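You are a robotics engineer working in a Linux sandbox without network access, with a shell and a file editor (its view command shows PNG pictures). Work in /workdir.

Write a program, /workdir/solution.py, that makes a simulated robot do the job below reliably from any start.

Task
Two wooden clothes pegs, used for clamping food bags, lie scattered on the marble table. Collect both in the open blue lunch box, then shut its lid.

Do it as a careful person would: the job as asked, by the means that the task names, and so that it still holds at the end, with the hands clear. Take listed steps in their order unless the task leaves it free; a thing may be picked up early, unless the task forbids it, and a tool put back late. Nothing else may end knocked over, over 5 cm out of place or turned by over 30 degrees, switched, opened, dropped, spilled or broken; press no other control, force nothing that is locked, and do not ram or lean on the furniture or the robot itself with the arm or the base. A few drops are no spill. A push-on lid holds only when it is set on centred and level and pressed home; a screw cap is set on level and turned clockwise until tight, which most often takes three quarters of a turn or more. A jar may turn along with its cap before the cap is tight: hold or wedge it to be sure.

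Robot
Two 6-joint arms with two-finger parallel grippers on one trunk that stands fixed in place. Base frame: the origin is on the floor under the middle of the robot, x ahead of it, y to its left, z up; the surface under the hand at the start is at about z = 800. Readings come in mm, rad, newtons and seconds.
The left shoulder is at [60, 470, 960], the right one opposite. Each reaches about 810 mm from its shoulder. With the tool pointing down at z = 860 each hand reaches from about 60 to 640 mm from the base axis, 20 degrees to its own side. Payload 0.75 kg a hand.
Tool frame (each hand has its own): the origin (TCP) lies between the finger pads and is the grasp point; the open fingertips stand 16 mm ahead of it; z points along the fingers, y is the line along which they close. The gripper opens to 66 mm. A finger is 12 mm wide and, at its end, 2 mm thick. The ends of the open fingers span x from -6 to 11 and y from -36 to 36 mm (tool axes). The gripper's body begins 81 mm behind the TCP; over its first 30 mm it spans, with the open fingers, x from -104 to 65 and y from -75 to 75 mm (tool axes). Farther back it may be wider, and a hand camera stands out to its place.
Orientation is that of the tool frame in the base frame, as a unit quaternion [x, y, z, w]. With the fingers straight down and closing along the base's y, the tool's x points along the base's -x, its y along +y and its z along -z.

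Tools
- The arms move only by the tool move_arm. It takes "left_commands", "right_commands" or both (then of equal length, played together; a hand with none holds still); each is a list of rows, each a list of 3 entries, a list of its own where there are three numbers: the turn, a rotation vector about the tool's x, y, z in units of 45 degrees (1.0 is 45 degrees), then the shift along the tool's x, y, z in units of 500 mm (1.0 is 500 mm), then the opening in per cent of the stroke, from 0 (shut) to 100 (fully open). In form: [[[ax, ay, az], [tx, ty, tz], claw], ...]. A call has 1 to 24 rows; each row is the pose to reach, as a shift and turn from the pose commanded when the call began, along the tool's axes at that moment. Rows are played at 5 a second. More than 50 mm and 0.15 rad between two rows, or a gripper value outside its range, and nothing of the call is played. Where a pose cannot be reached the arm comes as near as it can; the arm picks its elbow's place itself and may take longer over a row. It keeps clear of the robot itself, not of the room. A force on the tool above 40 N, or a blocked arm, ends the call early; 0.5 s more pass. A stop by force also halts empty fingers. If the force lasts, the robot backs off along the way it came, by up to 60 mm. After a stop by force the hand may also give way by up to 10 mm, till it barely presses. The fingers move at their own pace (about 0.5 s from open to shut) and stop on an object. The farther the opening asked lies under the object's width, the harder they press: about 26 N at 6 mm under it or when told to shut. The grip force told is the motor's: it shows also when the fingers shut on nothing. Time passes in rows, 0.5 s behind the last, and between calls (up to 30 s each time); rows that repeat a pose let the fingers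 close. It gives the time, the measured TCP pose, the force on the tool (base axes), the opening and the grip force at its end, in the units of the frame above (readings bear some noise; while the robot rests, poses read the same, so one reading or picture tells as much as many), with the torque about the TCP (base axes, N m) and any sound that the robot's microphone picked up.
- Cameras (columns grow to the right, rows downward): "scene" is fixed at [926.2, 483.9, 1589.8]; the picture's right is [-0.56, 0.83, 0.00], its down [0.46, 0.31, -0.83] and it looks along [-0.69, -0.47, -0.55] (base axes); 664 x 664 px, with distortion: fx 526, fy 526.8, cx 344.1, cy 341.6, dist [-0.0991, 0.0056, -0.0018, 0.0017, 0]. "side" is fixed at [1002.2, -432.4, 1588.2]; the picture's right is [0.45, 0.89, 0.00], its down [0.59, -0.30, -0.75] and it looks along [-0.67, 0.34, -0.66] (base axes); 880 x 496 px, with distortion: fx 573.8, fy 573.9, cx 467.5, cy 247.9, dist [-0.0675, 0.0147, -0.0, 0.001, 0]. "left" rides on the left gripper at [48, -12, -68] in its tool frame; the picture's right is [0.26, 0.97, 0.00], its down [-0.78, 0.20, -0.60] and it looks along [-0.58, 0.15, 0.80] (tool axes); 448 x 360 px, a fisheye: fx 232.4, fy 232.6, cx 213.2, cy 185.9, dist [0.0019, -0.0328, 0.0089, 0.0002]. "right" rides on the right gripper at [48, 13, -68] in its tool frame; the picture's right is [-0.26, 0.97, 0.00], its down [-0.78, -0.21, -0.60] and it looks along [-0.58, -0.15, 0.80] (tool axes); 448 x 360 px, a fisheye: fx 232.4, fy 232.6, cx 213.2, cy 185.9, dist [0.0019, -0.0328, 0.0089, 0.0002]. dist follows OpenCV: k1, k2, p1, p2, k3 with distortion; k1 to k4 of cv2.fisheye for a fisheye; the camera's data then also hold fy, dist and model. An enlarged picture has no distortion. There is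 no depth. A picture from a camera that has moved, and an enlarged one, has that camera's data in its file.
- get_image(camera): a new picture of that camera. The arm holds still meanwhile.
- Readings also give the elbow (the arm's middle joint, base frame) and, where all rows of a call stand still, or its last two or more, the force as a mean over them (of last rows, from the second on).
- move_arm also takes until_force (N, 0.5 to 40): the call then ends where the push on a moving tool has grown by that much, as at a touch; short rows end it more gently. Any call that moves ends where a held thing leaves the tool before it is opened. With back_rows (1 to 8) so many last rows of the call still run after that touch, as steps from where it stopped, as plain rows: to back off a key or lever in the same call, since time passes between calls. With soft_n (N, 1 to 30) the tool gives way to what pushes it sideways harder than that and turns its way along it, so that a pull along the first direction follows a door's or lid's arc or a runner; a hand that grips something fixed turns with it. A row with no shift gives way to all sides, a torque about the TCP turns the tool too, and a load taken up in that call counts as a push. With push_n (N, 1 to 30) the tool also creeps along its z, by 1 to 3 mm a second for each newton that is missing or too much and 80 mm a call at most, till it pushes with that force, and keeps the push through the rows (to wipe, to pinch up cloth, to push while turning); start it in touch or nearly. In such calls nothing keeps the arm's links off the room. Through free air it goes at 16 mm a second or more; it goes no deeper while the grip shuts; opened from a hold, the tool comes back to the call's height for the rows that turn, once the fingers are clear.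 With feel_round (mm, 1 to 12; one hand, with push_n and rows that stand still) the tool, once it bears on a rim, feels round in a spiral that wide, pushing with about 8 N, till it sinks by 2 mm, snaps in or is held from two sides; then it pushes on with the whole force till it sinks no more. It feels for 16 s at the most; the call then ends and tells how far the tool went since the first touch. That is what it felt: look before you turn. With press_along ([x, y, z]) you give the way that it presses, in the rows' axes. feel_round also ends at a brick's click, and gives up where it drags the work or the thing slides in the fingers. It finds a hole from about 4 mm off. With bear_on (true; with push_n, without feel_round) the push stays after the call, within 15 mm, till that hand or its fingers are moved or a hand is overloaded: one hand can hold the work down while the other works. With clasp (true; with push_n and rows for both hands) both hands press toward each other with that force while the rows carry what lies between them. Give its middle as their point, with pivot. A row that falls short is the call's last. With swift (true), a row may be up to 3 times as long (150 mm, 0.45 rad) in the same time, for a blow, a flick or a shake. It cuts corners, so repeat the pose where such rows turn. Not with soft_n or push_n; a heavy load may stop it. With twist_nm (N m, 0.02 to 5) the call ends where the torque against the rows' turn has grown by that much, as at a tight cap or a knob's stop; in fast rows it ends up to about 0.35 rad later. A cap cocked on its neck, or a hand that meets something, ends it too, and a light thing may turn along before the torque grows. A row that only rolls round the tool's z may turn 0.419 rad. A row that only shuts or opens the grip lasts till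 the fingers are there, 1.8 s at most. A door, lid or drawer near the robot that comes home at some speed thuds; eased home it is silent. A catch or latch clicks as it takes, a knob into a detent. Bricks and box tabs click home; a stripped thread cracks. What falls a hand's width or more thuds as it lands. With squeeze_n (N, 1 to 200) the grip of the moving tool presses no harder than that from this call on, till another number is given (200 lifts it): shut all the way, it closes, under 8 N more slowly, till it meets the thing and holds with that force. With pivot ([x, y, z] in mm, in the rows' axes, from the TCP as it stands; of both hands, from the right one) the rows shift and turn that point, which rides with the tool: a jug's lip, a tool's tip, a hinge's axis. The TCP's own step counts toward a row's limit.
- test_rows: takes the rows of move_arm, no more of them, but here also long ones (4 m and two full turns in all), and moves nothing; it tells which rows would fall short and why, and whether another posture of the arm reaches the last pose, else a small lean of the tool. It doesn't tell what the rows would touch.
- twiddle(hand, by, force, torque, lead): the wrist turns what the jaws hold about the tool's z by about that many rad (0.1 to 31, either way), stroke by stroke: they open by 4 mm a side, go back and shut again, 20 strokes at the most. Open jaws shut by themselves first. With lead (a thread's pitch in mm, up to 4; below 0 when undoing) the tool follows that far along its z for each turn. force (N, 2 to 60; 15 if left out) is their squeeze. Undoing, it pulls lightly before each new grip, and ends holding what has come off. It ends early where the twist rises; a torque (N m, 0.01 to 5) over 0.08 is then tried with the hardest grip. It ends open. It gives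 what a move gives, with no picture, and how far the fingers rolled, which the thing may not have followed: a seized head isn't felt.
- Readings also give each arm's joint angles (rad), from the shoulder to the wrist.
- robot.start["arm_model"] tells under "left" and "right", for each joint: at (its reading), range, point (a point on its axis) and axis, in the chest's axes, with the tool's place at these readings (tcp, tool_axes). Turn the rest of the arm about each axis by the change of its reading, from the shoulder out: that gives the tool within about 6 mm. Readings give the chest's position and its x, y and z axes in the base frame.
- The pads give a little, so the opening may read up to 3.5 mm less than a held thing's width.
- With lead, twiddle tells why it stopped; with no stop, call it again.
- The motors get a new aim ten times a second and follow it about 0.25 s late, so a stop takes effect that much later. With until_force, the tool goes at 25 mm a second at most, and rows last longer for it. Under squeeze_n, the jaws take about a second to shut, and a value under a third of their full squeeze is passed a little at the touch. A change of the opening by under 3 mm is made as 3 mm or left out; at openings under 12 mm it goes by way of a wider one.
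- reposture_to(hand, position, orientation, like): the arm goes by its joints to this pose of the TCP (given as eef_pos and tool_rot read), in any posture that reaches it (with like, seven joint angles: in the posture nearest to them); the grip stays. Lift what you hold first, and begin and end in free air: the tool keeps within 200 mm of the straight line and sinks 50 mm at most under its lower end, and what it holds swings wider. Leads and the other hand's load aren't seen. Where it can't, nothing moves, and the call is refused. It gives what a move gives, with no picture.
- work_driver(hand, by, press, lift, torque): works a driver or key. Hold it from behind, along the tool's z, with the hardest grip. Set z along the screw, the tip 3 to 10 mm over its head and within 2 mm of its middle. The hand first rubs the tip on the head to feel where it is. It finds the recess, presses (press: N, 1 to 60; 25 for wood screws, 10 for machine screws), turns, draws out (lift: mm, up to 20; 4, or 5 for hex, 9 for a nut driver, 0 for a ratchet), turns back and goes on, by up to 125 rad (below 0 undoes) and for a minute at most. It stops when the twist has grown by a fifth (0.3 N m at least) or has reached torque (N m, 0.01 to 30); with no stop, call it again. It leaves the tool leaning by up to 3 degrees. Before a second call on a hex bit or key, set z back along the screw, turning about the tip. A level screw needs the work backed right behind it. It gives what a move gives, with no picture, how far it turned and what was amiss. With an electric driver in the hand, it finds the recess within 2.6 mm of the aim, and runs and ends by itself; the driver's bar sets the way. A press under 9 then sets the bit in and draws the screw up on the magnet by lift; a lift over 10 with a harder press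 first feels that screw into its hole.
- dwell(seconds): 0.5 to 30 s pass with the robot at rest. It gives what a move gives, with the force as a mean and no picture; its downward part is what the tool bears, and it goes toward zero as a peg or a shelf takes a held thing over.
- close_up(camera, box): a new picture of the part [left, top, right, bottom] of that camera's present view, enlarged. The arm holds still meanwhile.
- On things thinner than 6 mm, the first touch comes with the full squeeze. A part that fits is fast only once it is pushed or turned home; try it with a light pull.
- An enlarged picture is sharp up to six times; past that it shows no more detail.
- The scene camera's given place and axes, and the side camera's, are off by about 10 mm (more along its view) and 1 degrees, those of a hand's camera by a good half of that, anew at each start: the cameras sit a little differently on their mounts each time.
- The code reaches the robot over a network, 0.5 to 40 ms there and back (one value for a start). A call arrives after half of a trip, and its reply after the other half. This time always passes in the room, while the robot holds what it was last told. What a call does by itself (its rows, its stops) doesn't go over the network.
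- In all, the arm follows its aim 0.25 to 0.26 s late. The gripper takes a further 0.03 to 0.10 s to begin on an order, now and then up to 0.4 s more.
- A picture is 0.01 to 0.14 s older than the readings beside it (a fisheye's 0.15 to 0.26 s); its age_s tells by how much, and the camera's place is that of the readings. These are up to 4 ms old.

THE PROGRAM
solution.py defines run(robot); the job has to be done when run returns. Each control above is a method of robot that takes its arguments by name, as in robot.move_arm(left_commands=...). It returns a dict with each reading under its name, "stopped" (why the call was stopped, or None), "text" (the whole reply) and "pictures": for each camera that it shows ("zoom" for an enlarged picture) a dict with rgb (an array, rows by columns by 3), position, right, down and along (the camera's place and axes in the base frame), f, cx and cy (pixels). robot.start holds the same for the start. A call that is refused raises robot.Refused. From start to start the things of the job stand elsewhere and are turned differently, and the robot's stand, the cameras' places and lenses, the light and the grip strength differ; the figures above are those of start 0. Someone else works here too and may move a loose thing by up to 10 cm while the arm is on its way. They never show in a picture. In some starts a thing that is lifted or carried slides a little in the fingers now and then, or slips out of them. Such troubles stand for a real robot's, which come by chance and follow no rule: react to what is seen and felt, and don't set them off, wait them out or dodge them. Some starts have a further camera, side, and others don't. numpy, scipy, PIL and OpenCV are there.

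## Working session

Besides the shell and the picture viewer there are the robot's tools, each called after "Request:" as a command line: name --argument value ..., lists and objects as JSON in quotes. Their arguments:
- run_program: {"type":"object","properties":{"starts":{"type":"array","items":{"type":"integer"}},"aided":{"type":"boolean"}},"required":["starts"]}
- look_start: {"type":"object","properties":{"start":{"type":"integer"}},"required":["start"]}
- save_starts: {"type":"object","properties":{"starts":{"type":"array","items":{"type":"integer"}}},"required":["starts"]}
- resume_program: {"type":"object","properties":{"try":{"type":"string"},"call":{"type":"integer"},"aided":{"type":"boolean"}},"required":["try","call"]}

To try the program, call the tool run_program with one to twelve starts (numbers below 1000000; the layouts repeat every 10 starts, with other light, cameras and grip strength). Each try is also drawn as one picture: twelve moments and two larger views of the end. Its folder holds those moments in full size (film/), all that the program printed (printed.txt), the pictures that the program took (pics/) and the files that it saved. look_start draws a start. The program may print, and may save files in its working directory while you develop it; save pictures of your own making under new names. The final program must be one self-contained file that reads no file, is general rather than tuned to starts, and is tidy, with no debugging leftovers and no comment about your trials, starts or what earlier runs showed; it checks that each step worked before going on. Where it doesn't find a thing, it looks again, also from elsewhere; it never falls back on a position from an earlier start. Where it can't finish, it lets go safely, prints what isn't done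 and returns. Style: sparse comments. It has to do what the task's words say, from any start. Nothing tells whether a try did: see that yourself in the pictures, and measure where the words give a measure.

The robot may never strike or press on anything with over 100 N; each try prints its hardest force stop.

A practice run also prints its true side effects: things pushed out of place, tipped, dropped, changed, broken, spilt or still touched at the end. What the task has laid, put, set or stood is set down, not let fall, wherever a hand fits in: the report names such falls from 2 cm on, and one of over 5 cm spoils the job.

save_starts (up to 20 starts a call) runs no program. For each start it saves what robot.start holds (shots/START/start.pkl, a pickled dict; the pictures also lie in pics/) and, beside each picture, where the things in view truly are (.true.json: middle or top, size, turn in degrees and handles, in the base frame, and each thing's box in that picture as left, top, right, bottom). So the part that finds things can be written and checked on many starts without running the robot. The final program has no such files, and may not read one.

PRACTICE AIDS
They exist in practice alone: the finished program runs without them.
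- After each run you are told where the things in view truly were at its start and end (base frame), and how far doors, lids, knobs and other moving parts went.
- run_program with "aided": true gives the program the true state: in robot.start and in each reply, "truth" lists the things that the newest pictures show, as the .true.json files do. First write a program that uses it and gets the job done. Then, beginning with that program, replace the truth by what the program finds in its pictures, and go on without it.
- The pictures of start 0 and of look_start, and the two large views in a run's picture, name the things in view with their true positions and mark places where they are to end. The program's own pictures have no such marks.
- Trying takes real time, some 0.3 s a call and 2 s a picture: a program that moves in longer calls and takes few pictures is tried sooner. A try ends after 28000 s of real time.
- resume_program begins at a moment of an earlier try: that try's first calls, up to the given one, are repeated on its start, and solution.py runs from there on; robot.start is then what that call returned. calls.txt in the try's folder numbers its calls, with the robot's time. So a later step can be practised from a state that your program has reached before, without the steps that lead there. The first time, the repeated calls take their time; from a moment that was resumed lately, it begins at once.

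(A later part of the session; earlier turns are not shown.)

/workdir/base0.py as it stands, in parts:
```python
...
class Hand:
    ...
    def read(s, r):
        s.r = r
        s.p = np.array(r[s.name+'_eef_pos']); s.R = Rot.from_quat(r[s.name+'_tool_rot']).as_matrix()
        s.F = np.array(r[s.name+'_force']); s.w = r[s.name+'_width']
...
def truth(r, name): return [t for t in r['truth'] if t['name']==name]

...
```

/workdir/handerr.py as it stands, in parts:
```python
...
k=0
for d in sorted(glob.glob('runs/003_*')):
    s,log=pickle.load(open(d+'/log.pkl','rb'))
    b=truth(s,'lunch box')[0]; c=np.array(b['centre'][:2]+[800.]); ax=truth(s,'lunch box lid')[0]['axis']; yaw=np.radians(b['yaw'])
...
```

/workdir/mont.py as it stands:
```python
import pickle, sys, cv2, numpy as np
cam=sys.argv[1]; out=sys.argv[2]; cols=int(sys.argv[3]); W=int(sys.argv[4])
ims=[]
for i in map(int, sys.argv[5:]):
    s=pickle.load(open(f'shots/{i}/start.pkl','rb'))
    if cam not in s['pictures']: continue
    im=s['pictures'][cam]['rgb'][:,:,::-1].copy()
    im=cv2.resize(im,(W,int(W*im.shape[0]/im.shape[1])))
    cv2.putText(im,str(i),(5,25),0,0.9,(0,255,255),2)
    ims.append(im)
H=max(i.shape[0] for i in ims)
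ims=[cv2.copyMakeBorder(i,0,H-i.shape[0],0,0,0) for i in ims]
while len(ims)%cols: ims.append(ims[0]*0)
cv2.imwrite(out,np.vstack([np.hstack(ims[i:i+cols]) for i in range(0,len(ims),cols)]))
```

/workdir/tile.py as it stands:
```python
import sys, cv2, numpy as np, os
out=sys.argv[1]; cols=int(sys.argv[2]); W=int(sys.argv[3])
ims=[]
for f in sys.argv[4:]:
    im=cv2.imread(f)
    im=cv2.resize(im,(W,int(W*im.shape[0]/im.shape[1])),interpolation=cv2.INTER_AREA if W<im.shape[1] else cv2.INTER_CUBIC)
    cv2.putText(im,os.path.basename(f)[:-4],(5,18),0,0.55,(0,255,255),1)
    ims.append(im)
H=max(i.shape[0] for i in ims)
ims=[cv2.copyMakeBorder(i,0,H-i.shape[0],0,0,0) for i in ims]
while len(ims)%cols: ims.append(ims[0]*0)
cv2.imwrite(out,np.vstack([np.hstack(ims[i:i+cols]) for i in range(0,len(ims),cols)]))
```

Request:
save_starts --starts '[20,21,22,23,24,25,26,27,28,29,30,31,32,33,34,35,36,37,38,39]'

```text
shots/20: start.pkl, pics/000_scene.true.json, pics/000_right.true.json, pics/000_left.true.json, pics/000_side.true.json
shots/21: start.pkl, pics/000_scene.true.json, pics/000_right.true.json, pics/000_left.true.json, pics/000_side.true.json
shots/22: start.pkl, pics/000_scene.true.json, pics/000_right.true.json, pics/000_left.true.json, pics/000_side.true.json
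shots/23: start.pkl, pics/000_scene.true.json, pics/000_right.true.json, pics/000_left.true.json, pics/000_side.true.json
shots/24: start.pkl, pics/000_scene.true.json, pics/000_right.true.json, pics/000_left.true.json, pics/000_side.true.json
shots/25: start.pkl, pics/000_scene.true.json, pics/000_right.true.json, pics/000_left.true.json, pics/000_side.true.json
shots/26: start.pkl, pics/000_scene.true.json, pics/000_right.true.json, pics/000_left.true.json, pics/000_side.true.json
shots/27: start.pkl, pics/000_scene.true.json, pics/000_right.true.json, pics/000_left.true.json, pics/000_side.true.json
shots/28: start.pkl, pics/000_scene.true.json, pics/000_right.true.json, pics/000_left.true.json, pics/000_side.true.json
shots/29: start.pkl, pics/000_scene.true.json, pics/000_right.true.json, pics/000_left.true.json, pics/000_side.true.json
shots/30: start.pkl, pics/000_scene.true.json, pics/000_right.true.json, pics/000_left.true.json, pics/000_side.true.json
shots/31: start.pkl, pics/000_scene.true.json, pics/000_right.true.json, pics/000_left.true.json, pics/000_side.true.json
shots/32: start.pkl, pics/000_scene.true.json, pics/000_right.true.json, pics/000_left.true.json, pics/000_side.true.json
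shots/33: start.pkl, pics/000_scene.true.json, pics/000_right.true.json, pics/000_left.true.json, pics/000_side.true.json
shots/34: start.pkl, pics/000_scene.true.json, pics/000_right.true.json, pics/000_left.true.json, pics/000_side.true.json
shots/35: start.pkl, pics/000_scene.true.json, pics/000_right.true.json, pics/000_left.true.json, pics/000_side.true.json
shots/36: start.pkl, pics/000_scene.true.json, pics/000_right.true.json, pics/000_left.true.json, pics/000_side.true.json
shots/37: start.pkl, pics/000_scene.true.json, pics/000_right.true.json, pics/000_left.true.json, pics/000_side.true.json
shots/38: start.pkl, pics/000_scene.true.json, pics/000_right.true.json, pics/000_left.true.json, pics/000_side.true.json
shots/39: start.pkl, pics/000_scene.true.json, pics/000_right.true.json, pics/000_left.true.json, pics/000_side.true.json
```

Request:
save_starts --starts '[40,41,42,43,44,45,46,47,48,49,50,51,52,53,54,55,56,57,58,59]'

```text
shots/40: start.pkl, pics/000_scene.true.json, pics/000_right.true.json, pics/000_left.true.json, pics/000_side.true.json
shots/41: start.pkl, pics/000_scene.true.json, pics/000_right.true.json, pics/000_left.true.json, pics/000_side.true.json
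shots/42: start.pkl, pics/000_scene.true.json, pics/000_right.true.json, pics/000_left.true.json, pics/000_side.true.json
shots/43: start.pkl, pics/000_scene.true.json, pics/000_right.true.json, pics/000_left.true.json, pics/000_side.true.json
shots/44: start.pkl, pics/000_scene.true.json, pics/000_right.true.json, pics/000_left.true.json, pics/000_side.true.json
shots/45: start.pkl, pics/000_scene.true.json, pics/000_right.true.json, pics/000_left.true.json, pics/000_side.true.json
shots/46: start.pkl, pics/000_scene.true.json, pics/000_right.true.json, pics/000_left.true.json, pics/000_side.true.json
shots/47: start.pkl, pics/000_scene.true.json, pics/000_right.true.json, pics/000_left.true.json, pics/000_side.true.json
shots/48: start.pkl, pics/000_scene.true.json, pics/000_right.true.json, pics/000_left.true.json, pics/000_side.true.json
shots/49: start.pkl, pics/000_scene.true.json, pics/000_right.true.json, pics/000_left.true.json, pics/000_side.true.json
shots/50: start.pkl, pics/000_scene.true.json, pics/000_right.true.json, pics/000_left.true.json, pics/000_side.true.json
shots/51: start.pkl, pics/000_scene.true.json, pics/000_right.true.json, pics/000_left.true.json, pics/000_side.true.json
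shots/52: start.pkl, pics/000_scene.true.json, pics/000_right.true.json, pics/000_left.true.json, pics/000_side.true.json
shots/53: start.pkl, pics/000_scene.true.json, pics/000_right.true.json, pics/000_left.true.json, pics/000_side.true.json
shots/54: start.pkl, pics/000_scene.true.json, pics/000_right.true.json, pics/000_left.true.json, pics/000_side.true.json
shots/55: start.pkl, pics/000_scene.true.json, pics/000_right.true.json, pics/000_left.true.json, pics/000_side.true.json
shots/56: start.pkl, pics/000_scene.true.json, pics/000_right.true.json, pics/000_left.true.json, pics/000_side.true.json
shots/57: start.pkl, pics/000_scene.true.json, pics/000_right.true.json, pics/000_left.true.json, pics/000_side.true.json
shots/58: start.pkl, pics/000_scene.true.json, pics/000_right.true.json, pics/000_left.true.json, pics/000_side.true.json
shots/59: start.pkl, pics/000_scene.true.json, pics/000_right.true.json, pics/000_left.true.json, pics/000_side.true.json
```

```bash
cd /workdir; python3 - <<'E'
import pickle, numpy as np, json, glob
from base0 import *
T={}
for i in range(60):
    s=pickle.load(open(f'shots/{i}/start.pkl','rb'))
    th={}
    for f in glob.glob(f'shots/{i}/pics/*.true.json'):
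        for t in json.load(open(f))['things']: th[(t['name'],tuple(t['centre']))]=t
    T[i]=list(th.values())
    b=[t for t in T[i] if t['name']=='lunch box'][0]
    if i%10 in(0,9) or 'side' not in s['pictures']: print(i,list(s['pictures']),b['centre'],b['yaw'],len([t for t in T[i] if t['name']=='clothes peg']))
pickle.dump(T,open('truth.pkl','wb'))
E
python3 mont.py scene v/a.png 8 240 $(seq 20 59)
```

```text
0 ['scene', 'right', 'left', 'side'] [334.0, -299.0, 821.0] 158.0 2
9 ['scene', 'right', 'left', 'side'] [465.0, -11.0, 821.0] -88.0 2
10 ['scene', 'right', 'left', 'side'] [334.0, -299.0, 821.0] 158.0 2
19 ['scene', 'right', 'left', 'side'] [465.0, -11.0, 821.0] -88.0 2
20 ['scene', 'right', 'left', 'side'] [334.0, -299.0, 821.0] 158.0 2
29 ['scene', 'right', 'left', 'side'] [465.0, -11.0, 821.0] -88.0 2
30 ['scene', 'right', 'left', 'side'] [334.0, -299.0, 821.0] 158.0 2
39 ['scene', 'right', 'left', 'side'] [465.0, -11.0, 821.0] -88.0 2
40 ['scene', 'right', 'left', 'side'] [334.0, -299.0, 821.0] 158.0 2
49 ['scene', 'right', 'left', 'side'] [465.0, -11.0, 821.0] -88.0 2
50 ['scene', 'right', 'left', 'side'] [334.0, -299.0, 821.0] 158.0 2
59 ['scene', 'right', 'left', 'side'] [465.0, -11.0, 821.0] -88.0 2
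```

View /workdir/v/a.png

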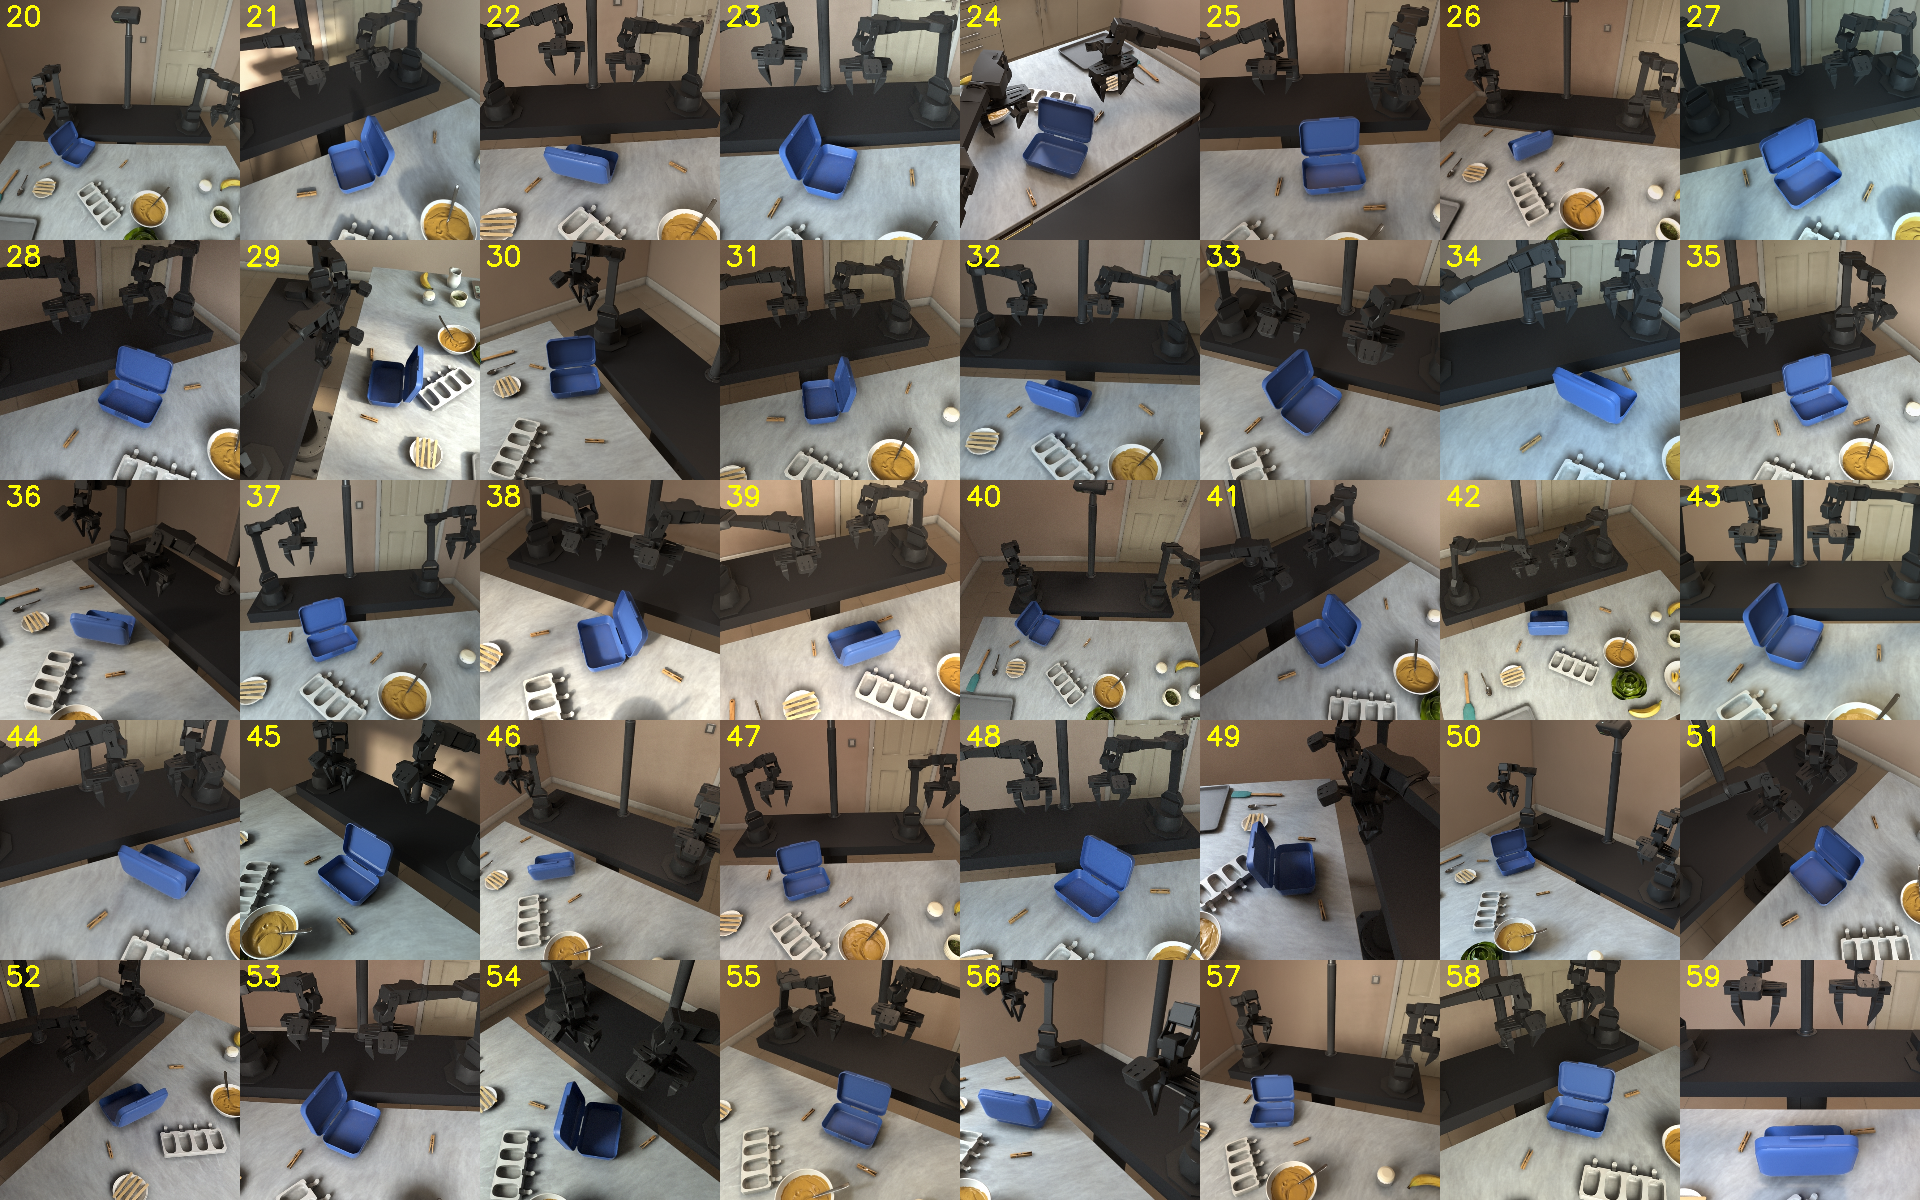

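```bash
cd /workdir; mkdir -p src; cat > src/a_geom.py <<'E'
"""Put two clothes pegs into the blue lunch box and shut its lid. Millimetres, radians, base frame."""
from dataclasses import dataclass, field, replace

import cv2
import numpy as np
from scipy.optimize import least_squares
from scipy.spatial.transform import Rotation

TABLE = 800.0
UP = np.array([0.0, 0.0, 1.0])

PEG_LENGTH, PEG_WIDTH, PEG_HEIGHT = 72.0, 12.0, 10.0

BOX_HALF, BOX_CORNER, BOX_HEIGHT, BOX_FLOOR = (105.0, 69.0), 23.0, 43.0, 3.0
HINGE = np.array([0.0, 71.3, 44.0])
LID_MIDDLE, LID_DEPTH, LID_OPEN = 72.0, 33.0, np.radians(105)


class Stuck(Exception):
    """A step can't be done."""


# ---------------------------------------------------------------- geometry

def rot(v):
    return Rotation.from_rotvec(v).as_matrix()


def rotvec(R):
    return Rotation.from_matrix(R).as_rotvec()


def unit(v):
    return v / (np.linalg.norm(v, axis=-1, keepdims=True) + 1e-12)


def heading(a):
    return np.stack([np.cos(a), np.sin(a), np.zeros_like(a)], -1)


def wrap(a, period=2 * np.pi):
    return (a + period / 2) % period - period / 2


def grid(*axes):
    return [g.ravel() for g in np.meshgrid(*axes, indexing="ij")]


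def rounded_rect(x, y, half, r):
    """Signed distance to a rectangle with round corners."""
    a, b = np.abs(x) - half[0] + r, np.abs(y) - half[1] + r
    return np.hypot(np.maximum(a, 0), np.maximum(b, 0)) + np.minimum(np.maximum(a, b), 0) - r


def extruded(a, b):
    return np.hypot(np.maximum(a, 0), np.maximum(b, 0)) + np.minimum(np.maximum(a, b), 0)


def ring(a, b, r, z, shift=0.0):
    t = np.linspace(0, np.pi / 2, 5)
    q = np.stack([a - r + r * np.cos(t), b - r + r * np.sin(t)], 1)
    q = np.vstack([q * s for s in ([1, 1], [-1, 1], [-1, -1], [1, -1])])
    return np.c_[q[:, 0], q[:, 1] + shift, np.full(len(q), z)]


BODY_SHAPE = np.vstack([ring(*BOX_HALF, BOX_CORNER, BOX_HEIGHT), ring(99, 61.5, 22, 2)])
LID_SHAPE = np.vstack([ring(105, 68.5, 23, 1.5, LID_MIDDLE), ring(104, 67.5, 23, 25.5, LID_MIDDLE),
                       ring(93.5, 57.5, 21, LID_DEPTH, LID_MIDDLE)])


@dataclass
class Box:
    """Box axes: along the hinge, toward the hinge, up. Lid axes: along the hinge, away from it, outward."""
    x: float
    y: float
    yaw: float
    lid: float = LID_OPEN

    @property
    def centre(self):
        return np.array([self.x, self.y, TABLE])

    @property
    def axes(self):
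        c, s = np.cos(self.yaw), np.sin(self.yaw)
        return np.array([[c, s, 0], [-s, c, 0], [0, 0, 1]])

    @property
    def lid_axes(self):
        c, s = np.cos(self.lid), np.sin(self.lid)
        return np.array([[1, 0, 0], [0, -c, s], [0, s, c]]) @ self.axes

    def at(self, local):
        return self.centre + np.asarray(local, float) @ self.axes

    def on_lid(self, local):
        return self.at(HINGE) + np.asarray(local, float) @ self.lid_axes

    def local(self, points):
        return (points - self.centre) @ self.axes.T

    def lid_local(self, points):
        return (points - self.at(HINGE)) @ self.lid_axes.T

    def body_gap(self, points):
        q = self.local(points)
        wall = np.abs(rounded_rect(q[..., 0], q[..., 1], BOX_HALF, BOX_CORNER) + 2) - 5
        return extruded(wall, q[..., 2] - BOX_HEIGHT)

    def lid_gap(self, points):
        q = self.lid_local(points)
        outline = rounded_rect(q[..., 0], q[..., 1] - LID_MIDDLE - 1, (105, 71), BOX_CORNER)
        return extruded(outline, np.abs(q[..., 2] - LID_DEPTH / 2) - LID_DEPTH / 2)

    def shift_from(self, other):
        corners = [[a * BOX_HALF[0], b * BOX_HALF[1], 0] for a in (-1, 1) for b in (-1, 1)]
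        return np.linalg.norm(self.at(corners) - other.at(corners), axis=1).max()


# ---------------------------------------------------------------- cameras

@dataclass
class View:
    """A picture. Its camera's true place is the given one, shifted and turned about the pivot by the error."""
    camera: str
    picture: dict
    pivot: np.ndarray
    error: np.ndarray = field(default_factory=lambda: np.zeros(6))

    def __post_init__(self):
        self.rgb = self.picture["rgb"]
        self.on_hand = self.camera in ("left", "right")
        self.given_axes = np.array([self.picture[k] for k in ("right", "down", "along")], float)
        self.focal = np.array([self.picture["f"], self.picture.get("fy", self.picture["f"])])
        self.middle = np.array([self.picture["cx"], self.picture["cy"]])
        self.fisheye = self.picture.get("model") == "fisheye"
        self.dist = np.array(self.picture.get("dist", np.zeros(5)), float)

    def pose(self, error=None):
        error = self.error if error is None else error
        turn = rot(error[3:])
        return self.pivot + error[:3] + turn @ (self.picture["position"] - self.pivot), self.given_axes @ turn.T

    def fisheye_gain(self, t):
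        k = self.dist
        return 1 + k[0] * t ** 2 + k[1] * t ** 4 + k[2] * t ** 6 + k[3] * t ** 8

    def project(self, points):
        """Pixels of the points; those out of the lens's field land far outside the picture."""
        eye, axes = self.pose()
        x, y, z = np.moveaxis((np.asarray(points, float) - eye) @ axes.T, -1, 0)
        r = np.hypot(x, y) + 1e-9
        t = np.arctan2(r, z)
        if self.fisheye:
            s = t * self.fisheye_gain(t) / r
            x, y, seen = x * s, y * s, t < 1.08
        else:
            k, seen = self.dist, t < (1.0 if self.dist.any() else 1.3)
            x, y = x / np.maximum(z, 1), y / np.maximum(z, 1)
            r2 = x * x + y * y
            s = 1 + k[0] * r2 + k[1] * r2 ** 2 + k[4] * r2 ** 3
            x, y = (x * s + 2 * k[2] * x * y + k[3] * (r2 + 2 * x * x),
                    y * s + k[2] * (r2 + 2 * y * y) + 2 * k[3] * x * y)
        return np.where(seen[..., None], np.stack([x, y], -1) * self.focal + self.middle, -1e3)

    def inside(self, pixels, margin=0):
        size = np.array(self.rgb.shape[1::-1])
        return ((pixels >= margin) & (pixels <= size - 1 - margin)).all(-1)

    def rays(self, pixels):
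        """Unit rays in the camera's own axes."""
        q = (np.asarray(pixels, float).reshape(-1, 2) - self.middle) / self.focal
        if self.fisheye:
            t = r = np.linalg.norm(q, axis=1) + 1e-9
            for _ in range(8):
                t = r / self.fisheye_gain(np.minimum(t, 1.3))
            return np.c_[q * (np.sin(t) / r)[:, None], np.cos(t)]
        if len(q):
            q = cv2.undistortPoints(q[:, None], np.eye(3), self.dist)[:, 0]
        return unit(np.c_[q, np.ones(len(q))])

    def on_plane(self, pixels, z):
        eye, axes = self.pose()
        d = self.rays(pixels) @ axes
        return eye + d * ((z - eye[2]) / np.minimum(d[:, 2:], -1e-3))


def sample(image, pixels):
    pixels = pixels.astype(np.float32)
    return cv2.remap(image, pixels[..., 0], pixels[..., 1], cv2.INTER_LINEAR, borderMode=cv2.BORDER_REPLICATE)


def disc(radius):
    size = 2 * int(round(radius)) + 1
    return cv2.getStructuringElement(cv2.MORPH_ELLIPSE, (size, size))


def grown(mask, radius):
    return cv2.dilate(mask.astype(np.uint8), disc(radius)) > 0


def table_tint(view):
    """The marble's colour, which tells the picture's colour cast."""
    x, y = grid(np.arange(330, 700, 12), np.arange(-520, 520, 12))
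    pixels = view.project(np.c_[x, y, np.full(len(x), TABLE)])
    pixels = pixels[view.inside(pixels)].astype(int)
    colours = view.rgb[pixels[:, 1], pixels[:, 0]].astype(float)
    high, low = colours.max(1, initial=0), colours.min(1, initial=255)
    colours = colours[(high > 90) & (high < 250) & (low > 0.68 * high)]
    if len(colours) < 30:
        return np.ones(3)
    return np.median(colours / colours.mean(1, keepdims=True), 0)


def balanced(view, blur=0.7):
    return cv2.GaussianBlur((view.rgb / table_tint(view)).astype(np.float32), (0, 0), blur)

E
cat > src/b_box.py <<'E'

# ---------------------------------------------------------------- finding the box

class Outline:
    """The blue region of a view and rays through its border. Where the border is dark or vague it may hide more box."""

    def __init__(self, view):
        self.view = view
        image = balanced(view)
        r, g, b = np.moveaxis(image, -1, 0)
        blue = ((b - r) / (b + r + 12) > 0.17) & ((b - g) / (b + g + 12) > 0.09)
        blue = cv2.morphologyEx(blue.astype(np.uint8), cv2.MORPH_OPEN, disc(1))
        self.mask = self.box_patches(blue)
        self.clear = (image.max(2) > 95) & ~grown(blue, 2) & ((b - r) / (b + r + 12) < 0.08)
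        self.points, self.firm = self.border(image)
        self.rays = view.rays(self.points)

    def box_patches(self, blue):
        count, labels, stats, centres = cv2.connectedComponentsWithStats(blue)
        places = self.view.on_plane(centres, TABLE + 60)
        areas = stats[:, cv2.CC_STAT_AREA] * (np.arange(count) > 0)
        areas = areas * ((np.abs(places[:, 0] - 480) < 520) & (np.abs(places[:, 1]) < 900))
        near = np.linalg.norm(places - places[areas.argmax()], axis=1) < 300
        return np.isin(labels, np.flatnonzero(near & (areas > max(150, 0.04 * areas.max()))))

    def border(self, image):
        contours, _ = cv2.findContours(self.mask.astype(np.uint8), cv2.RETR_EXTERNAL, cv2.CHAIN_APPROX_NONE)
        if not contours:
            return np.zeros((0, 2)), np.zeros(0, bool)
        points = np.vstack(contours)[:, 0].astype(float)
        points = points[::max(1, len(points) // 220)]
        soft = cv2.GaussianBlur(self.mask.astype(np.float32), (0, 0), 2.5)
        outward = -unit(np.stack([sample(g, points[None])[0] for g in np.gradient(soft)[::-1]], 1))
        steps = np.arange(-6, 6.1, 0.5)
        lines = sample(image, points[:, None] + steps[:, None] * outward[:, None])
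        inner, outer = lines[:, 2:6].mean(1), lines[:, -5:-1].mean(1)
        contrast = outer - inner
        share = np.einsum("nsk,nk->ns", lines - inner[:, None], contrast) / (np.sum(contrast ** 2, 1)[:, None] + 1)
        offset = steps[-5] + 0.25 - 0.5 * np.clip(share[:, 5:-4], 0, 1).sum(1)
        chroma = lines[..., 2] - lines[..., 0]
        firm = (chroma[:, 2:6].mean(1) - chroma[:, -5:-1].mean(1) > 18) & (np.linalg.norm(contrast, axis=1) > 28)
        firm &= outer[:, 2] - outer[:, 0] < 0.13 * (outer[:, 2] + outer[:, 0])
        firm &= (outer.mean(1) > 85) & self.view.inside(points, 7) & (self.view.rays(points)[:, 2] > 0.5)
        return points + np.where(firm, offset, 0)[:, None] * outward, firm

    def pixel(self):
        return 1 / self.view.focal[0]


def silhouette_angle(box, eye, rays):
    """Angle by which each ray passes outside the box and its lid; below 0 where it hits them."""
    angles = []
    for shape, place, local in ((BODY_SHAPE, box.at, box.local), (LID_SHAPE, box.on_lid, box.lid_local)):
        corners = place(shape) - eye
        axis = unit(place(np.clip(local(eye), shape.min(0), shape.max(0))) - eye)
        side = unit(np.cross(axis, [0.6, 0.8, 0.01]))
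        flat = corners @ np.array([side, np.cross(axis, side)]).T / np.maximum(corners @ axis, 1e-3)[:, None]
        hull = corners[cv2.convexHull((flat * 1e3).astype(np.float32), returnPoints=False)[:, 0]]
        angles.append((rays @ unit(np.cross(np.roll(hull, -1, 0), hull)).T).max(1))
    return np.minimum(*angles)


def outline_misfit(box, outline, error):
    """In pixels."""
    eye, axes = outline.view.pose(error)
    misfit = silhouette_angle(box, eye, outline.rays @ axes) * outline.view.focal[0]
    return np.where(outline.firm, misfit, np.maximum(misfit, 0))


def overlap(box, outlines):
    """Mean share of agreement between the model's silhouette and the blue regions."""
    shares = []
    for outline in outlines:
        height, width = outline.mask.shape
        u, v = grid(np.arange(2, width, 5), np.arange(2, height, 5))
        known = outline.mask[v, u] | outline.clear[v, u]
        u, v = u[known], v[known]
        eye, axes = outline.view.pose()
        hit = silhouette_angle(box, eye, outline.view.rays(np.c_[u, v]) @ axes) < 0
        shares.append(np.sum(hit & outline.mask[v, u]) / max(1, np.sum(hit | outline.mask[v, u])))
    return float(np.mean(shares))


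def fit_box(box, outlines, priors, lid_spread=0.02, softness=(12, 4, 1.2), steps=25):
    """Fit box, lid and the cameras' errors together. priors: each camera's expected error and its spread."""
    cameras = sorted({o.view.camera for o in outlines})
    mean = np.concatenate([[box.x, box.y, box.yaw, box.lid]] + [priors[c][0] for c in cameras])
    spread = np.concatenate([[200, 200, 2, lid_spread]] + [priors[c][1] for c in cameras])
    scale = np.minimum(spread, np.tile([10, 10, 10, 0.03, 0.03, 0.03], len(cameras) + 1)[2:]) 
    scale[:4] = 10, 10, 0.05, min(lid_spread, 0.05)
    slots = [slice(4 + 6 * cameras.index(o.view.camera), 10 + 6 * cameras.index(o.view.camera)) for o in outlines]

    def misfit(z, k, soft):
        x = mean + z * scale
        m = outline_misfit(Box(*x[:4]), outlines[k], x[slots[k]])
        return 0.4 * np.sign(m) * soft * np.sqrt(np.log1p((m / soft) ** 2))

    def residuals(z, soft):
        return np.concatenate([misfit(z, k, soft) for k in range(len(outlines))] + [z * scale / spread])

    def jacobian(z, soft):
        blocks = []
        for k in range(len(outlines)):
            base = misfit(z, k, soft)
            block = np.zeros((len(base), len(z)))
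            for j in [0, 1, 2, 3, *range(slots[k].start, slots[k].stop)]:
                block[:, j] = (misfit(z + 0.01 * np.eye(len(z))[j], k, soft) - base) / 0.01
            blocks.append(block)
        return np.vstack(blocks + [np.diag(scale / spread)])

    z = np.zeros(len(mean))
    for soft in softness:
        result = least_squares(residuals, z, jacobian, args=(soft,), max_nfev=steps, ftol=1e-3)
        z = result.x
    x = mean + z * scale
    errors = {o.view.camera: x[s] for o, s in zip(outlines, slots)}
    return Box(*x[:4]), errors, result.cost


def search_box(outlines, priors, lids=(LID_OPEN,), lid_spread=0.02):
    """Fit from many turns of the box and keep the fit that covers the blue best."""
    guide = max(outlines, key=lambda o: (not o.view.on_hand, o.firm.sum()))
    v, u = np.nonzero(guide.mask)
    tried = []
    for lid in lids:
        for yaw in np.arange(0, 2 * np.pi, np.pi / 8):
            middle = Box(0, 0, yaw, lid)
            middle = (middle.at(BODY_SHAPE).mean(0) + middle.on_lid(LID_SHAPE).mean(0)) / 2
            x, y, _ = guide.view.on_plane([u.mean(), v.mean()], middle[2])[0] - middle
            box, errors, cost = fit_box(Box(x, y, yaw, lid), outlines, priors, lid_spread, (15,), 6)
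            tried.append((cost, box))
    results = []
    for _, start in sorted(tried, key=lambda t: t[0])[:4]:
        box, errors, _ = fit_box(start, outlines, priors, lid_spread)
        results.append((judged(box, outlines, errors), box, errors))
    _, box, errors = max(results, key=lambda r: r[0])
    return box, errors


def judged(box, outlines, errors):
    for outline in outlines:
        outline.view.error = errors[outline.view.camera]
    return overlap(box, outlines)

E
cat > dev.py <<'E'
import pickle, glob, time, sys
src=''.join(open(f).read() for f in sorted(glob.glob('/workdir/src/*.py')))
exec(compile(src,'sol','exec'))
TR=pickle.load(open('/workdir/truth.pkl','rb'))
def start_views(i):
    s=pickle.load(open(f'/workdir/shots/{i}/start.pkl','rb'))
    return s,{c:View(c,p,np.array(s[c+'_eef_pos']) if c in('left','right') else p['position']) for c,p in s['pictures'].items()}
def true_box(T):
    b=[t for t in T if t['name']=='lunch box'][0]; l=[t for t in T if t['name']=='lunch box lid']
    return Box(b['centre'][0],b['centre'][1],np.radians(b['yaw']),np.radians(l[0]['now']) if l else LID_OPEN)
PRI={c:(np.zeros(6),np.array([7,7,7,.012,.012,.012]) if c in('scene','side') else np.array([7,7,7,.05,.05,.04])) for c in('scene','side','left','right')}
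def draw(o,box):
    im=o.view.rgb[:,:,::-1].copy(); im=cv2.resize(im,None,fx=2,fy=2,interpolation=cv2.INTER_CUBIC)
    for p,f in zip(o.points,o.firm): cv2.circle(im,tuple((p*2+.5).round().astype(int)),1,(0,0,255) if f else (0,255,255),-1)
    for V in (box.at(BODY_SHAPE),box.on_lid(LID_SHAPE)):
        for p in o.view.project(V): cv2.circle(im,tuple((p*2+.5).round().astype(int)),1,(0,255,0),-1)
    if len(o.points):
        lo=np.maximum(o.points.min(0)*2-40,0).astype(int); n=int((np.ptp(o.points,axis=0)*2+80).max()); im=im[lo[1]:lo[1]+n,lo[0]:lo[0]+n]
        im=cv2.copyMakeBorder(im,0,n-im.shape[0],0,n-im.shape[1],0)
    return im
E
cat > t_box.py <<'E'
from dev import *
cams=sys.argv[1].split(',')
E=[]
for i in map(int,sys.argv[2:]):
    s,V=start_views(i); tb=true_box(TR[i]); t=time.time()
    O=[Outline(V[c]) for c in cams]; O=[o for o in O if o.firm.sum()>=15]
    if not O: print(i,'none'); continue
    b,er=search_box(O,PRI); q=judged(b,O,er)
    e=[b.x-tb.x,b.y-tb.y,np.degrees(wrap(b.yaw-tb.yaw))]; E.append(e)
    if np.hypot(*e[:2])>float(25 if len(cams)>2 else 40) or abs(e[2])>3 or q<.9: print(i,np.round(e,1),round(q,2),[(o.view.camera,int(o.firm.sum()),round(overlap(b,[o]),2)) for o in O],round(time.time()-t,1))
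    for o in O: cv2.imwrite(f'v/b{i}_{o.view.camera}.png',draw(o,b))
E=np.array(E); print('median abs',np.median(abs(E),0).round(1),'rms',np.sqrt((E**2).mean(0)).round(1),'t',round(time.time()-t,1))
E
export OMP_NUM_THREADS=1 OPENBLAS_NUM_THREADS=1; (python3 t_box.py scene $(seq 0 59) > v/o1.txt 2>&1 &  python3 t_box.py side $(seq 0 59) > v/o2.txt 2>&1; wait); cat v/o1.txt v/o2.txt
```

```text
4 [ 34.9 -22.4   0.4] 0.99 [('scene', 132, 0.99)] 1.4
6 [-19.   43.   -0.3] 0.97 [('scene', 196, 0.97)] 1.3
42 [-35.7 -18.1   1.2] 1.0 [('scene', 232, 1.0)] 0.9
46 [-13.7 -40.2   1.6] 0.99 [('scene', 288, 0.99)] 1.0
median abs [12.7 11.9  0.5] rms [16.4 16.3  0.8] t 1.1
49 [-43.1  -4.6  -0.6] 0.99 [('side', 245, 0.99)] 1.4
median abs [10.1  8.   0.5] rms [14.  12.2  0.7] t 1.4
```

```bash
cd /workdir; export OMP_NUM_THREADS=1 OPENBLAS_NUM_THREADS=1; (python3 t_box.py scene,left,right $(seq 0 59) > v/o1.txt 2>&1 &  python3 t_box.py scene,side,left,right $(seq 0 59) > v/o2.txt 2>&1; wait); cat v/o1.txt v/o2.txt
cat > t_hand.py <<'E'
from dev import *
for d in sorted(glob.glob('runs/003_*')):
    s,log=pickle.load(open(d+'/log.pkl','rb')); tb=true_box(s['truth'])
    sc=[Outline(View(n,r['pictures'][n],r['pictures'][n]['position'])) for n,r in log if n=='scene']
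    line={'left':[],'right':[]}
    for k,(n,r) in enumerate(log):
        if n not in('left','right'): continue
        pic=r['pictures'][n]; p0=s['pictures'][n]; R0=Rotation.from_quat(s[n+'_tool_rot']).as_matrix(); C0=np.array([p0['right'],p0['down'],p0['along']])@R0; R=np.array([pic['right'],pic['down'],pic['along']]).T@C0; tcp=pic['position']-R@R0.T@(p0['position']-s[n+'_eef_pos'])
        o=Outline(View(n,pic,tcp))
        b,er,c=fit_box(Box(tb.x+15,tb.y-15,tb.yaw),sc+[o],PRI); q=judged(b,sc+[o],er)
        e=er[n]; rel=np.array([b.x-tb.x-e[0],b.y-tb.y-e[1],-e[2]])
        line[n].append(f"{rel.round(0).astype(int).tolist()}{np.degrees(e[3:]).round(0).astype(int).tolist()}{o.firm.sum()}/{q:.2f}".replace(' ',''))
        cv2.imwrite(f'v/h{d[-1]}_{k:02d}.png',draw(o,b))
    for n in line: print(d[-1],n[0],' '.join(line[n]))
E
python3 t_hand.py
```

```text
20 [14.8 17.1 -3.1] 0.98 [('scene', 140, 0.97), ('right', 164, 0.98)] 1.7
median abs [6.  5.8 0.4] rms [8.4 8.4 0.8] t 4.1
median abs [4.9 4.8 0.4] rms [6.8 6.9 0.6] t 5.6Traceback (most recent call last):
  File "/workdir/t_hand.py", line 4, in <module>
    sc=[Outline(View(n,r['pictures'][n],r['pictures'][n]['position'])) for n,r in log if n=='scene']
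                       ~~~~~~~~~~~~~^^^
KeyError: 'scene'
```

```bash
cd /workdir; export OMP_NUM_THREADS=1 OPENBLAS_NUM_THREADS=1; sed -i "s/for n,r in log if n=='scene'\]/for n,r in log if n=='scene' and n in r['pictures']]/" t_hand.py; python3 t_hand.py; python3 tile.py v/a.png 5 380 v/h1_0[4-8].png v/h2_0[4-8].png v/h5_0[4-5].png v/b20_right.png v/b5_scene.png v/b49_scene.png v/b45_left.png v/b54_right.png v/b34_scene.png v/b29_left.png v/b6_left.png
```

```text
0 l 
0 r [5,-3,-3][4,-1,-1]204/0.97 [3,-1,-2][4,0,0]155/0.98 [7,-7,-4][3,-1,0]235/0.97 [5,-2,-7][4,0,0]174/0.98 [6,5,-11][4,0,1]159/0.94
1 l [-1,-8,-11][2,-1,-3]364/0.98 [-3,-10,-12][2,0,-3]208/0.97 [0,-11,-12][1,-1,-4]207/0.98 [-4,-9,-12][2,-1,-3]198/0.98 [19,0,3][3,-4,-1]117/0.94
1 r [0,2,-10][0,-2,1]202/0.97 [2,8,-10][1,-1,1]232/0.98 [-1,9,-10][1,-2,1]221/0.98 [7,2,-5][-1,-4,2]204/0.97 [14,-1,-4][-2,-4,2]194/0.97
2 l [-4,-1,-17][-2,4,-2]93/0.99 [5,3,-19][-1,3,-2]61/0.99 [-4,-2,-17][-2,4,-2]57/0.99 [-2,-7,-12][-3,5,0]98/0.99 [-7,-14,-9][-4,5,1]66/0.99
2 r [-9,1,-1][1,2,0]172/0.99 [-6,8,2][2,2,0]159/0.99 [-19,5,-1][1,3,0]149/1.00 [-8,7,2][2,2,0]83/0.99 [-14,9,6][3,2,1]113/0.99
3 l [1,-5,-5][-1,1,1]164/0.97 [3,-5,-5][-1,1,1]158/0.97 [2,0,-4][-1,0,1]150/0.98 [11,-4,-1][-1,0,2]167/0.98 [4,-9,-3][-1,2,2]114/0.98
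3 r [-3,2,2][-2,-1,-2]198/0.97 [-1,3,2][-3,-1,-1]190/0.97 [-6,3,1][-3,-1,-2]192/0.98 [-4,6,0][-2,-1,0]172/0.97 [-5,-1,0][-4,0,0]148/0.98
4 l [13,-3,0][1,-5,0]87/0.99 [7,-7,0][1,-4,0]79/0.99 [4,-8,1][1,-3,0]108/0.99 [7,-2,0][2,-4,0]63/0.99 [5,1,-1][3,-3,0]60/0.98
4 r [15,-8,0][3,-1,0]83/0.98 [16,-9,-2][3,0,0]117/0.99 [13,-11,0][2,-1,0]75/0.99 [11,-11,-4][3,-1,0]70/0.99 [10,-4,-2][4,-1,-1]111/0.99
5 l [7,0,-11][-3,1,2]157/0.98 [7,-1,-10][-3,0,2]150/0.98 [5,0,-11][-3,1,2]162/0.98 [11,4,-11][-2,1,3]151/0.99 [8,-8,-10][-3,2,2]87/0.98
5 r [10,1,-2][-2,-2,-1]194/0.98 [10,1,1][-2,-3,-1]142/0.99 [2,0,-3][-1,-1,-1]150/0.99 [3,0,1][-1,-2,0]215/0.99 [3,-3,0][-2,-2,1]196/0.99
6 l [0,6,-10][-1,-3,-2]134/0.97 [-2,8,-11][-1,-2,-2]110/0.97 [-6,9,-13][-1,-2,-2]120/0.96 [4,5,-12][-1,-4,-3]169/0.98 [8,0,-13][-1,-5,-3]193/0.97
6 r [-6,-5,-4][2,0,0]247/0.98 [1,-2,-4][2,0,0]185/0.98 [-10,4,-4][2,0,0]145/0.98 [-8,2,-6][3,0,1]195/0.98 [-11,5,-8][3,1,1]163/0.98
7 l [2,-5,-4][0,-1,-1]224/0.98 [6,-5,-6][0,-1,-1]107/0.98 [-2,-4,-3][0,0,-1]131/0.98 [0,-5,-3][0,-1,-1]135/0.98 [2,-5,-2][0,-1,-1]142/0.98
7 r [15,8,-6][0,2,2]240/0.98 [10,16,-6][0,3,2]204/0.98 [12,0,-5][0,2,3]210/0.98 [16,7,0][-1,2,2]162/0.98 [12,5,4][-2,3,2]62/0.99
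8 l [-3,-8,-5][0,2,-1]210/0.97 [0,-11,-5][0,1,-1]217/0.97 [1,-7,-5][-1,2,-1]200/0.97 [-1,-6,-5][0,2,1]142/0.94 [-1,-4,-4][1,2,2]117/0.98
8 r [8,12,1][3,2,2]221/0.97 [10,14,1][2,3,2]237/0.97 [7,9,0][2,2,2]223/0.97 [4,8,-2][2,3,1]249/0.97 [4,6,1][1,2,0]205/0.97
9 l [-7,-2,-9][-2,1,-2]73/0.99 [-7,-3,-11][-3,2,-2]74/0.99 [-7,-15,-6][-3,2,-1]58/0.99 [5,-12,-3][-4,0,-2]101/0.99 [0,-14,-4][-3,0,-3]73/0.99
9 r [-4,9,-6][-2,3,1]189/0.99 [-10,14,-3][-1,5,0]103/0.99 [-9,3,-9][-2,3,0]114/0.99 [-3,12,2][-1,2,1]82/0.99 [-4,9,-1][-2,3,2]129/0.99
```

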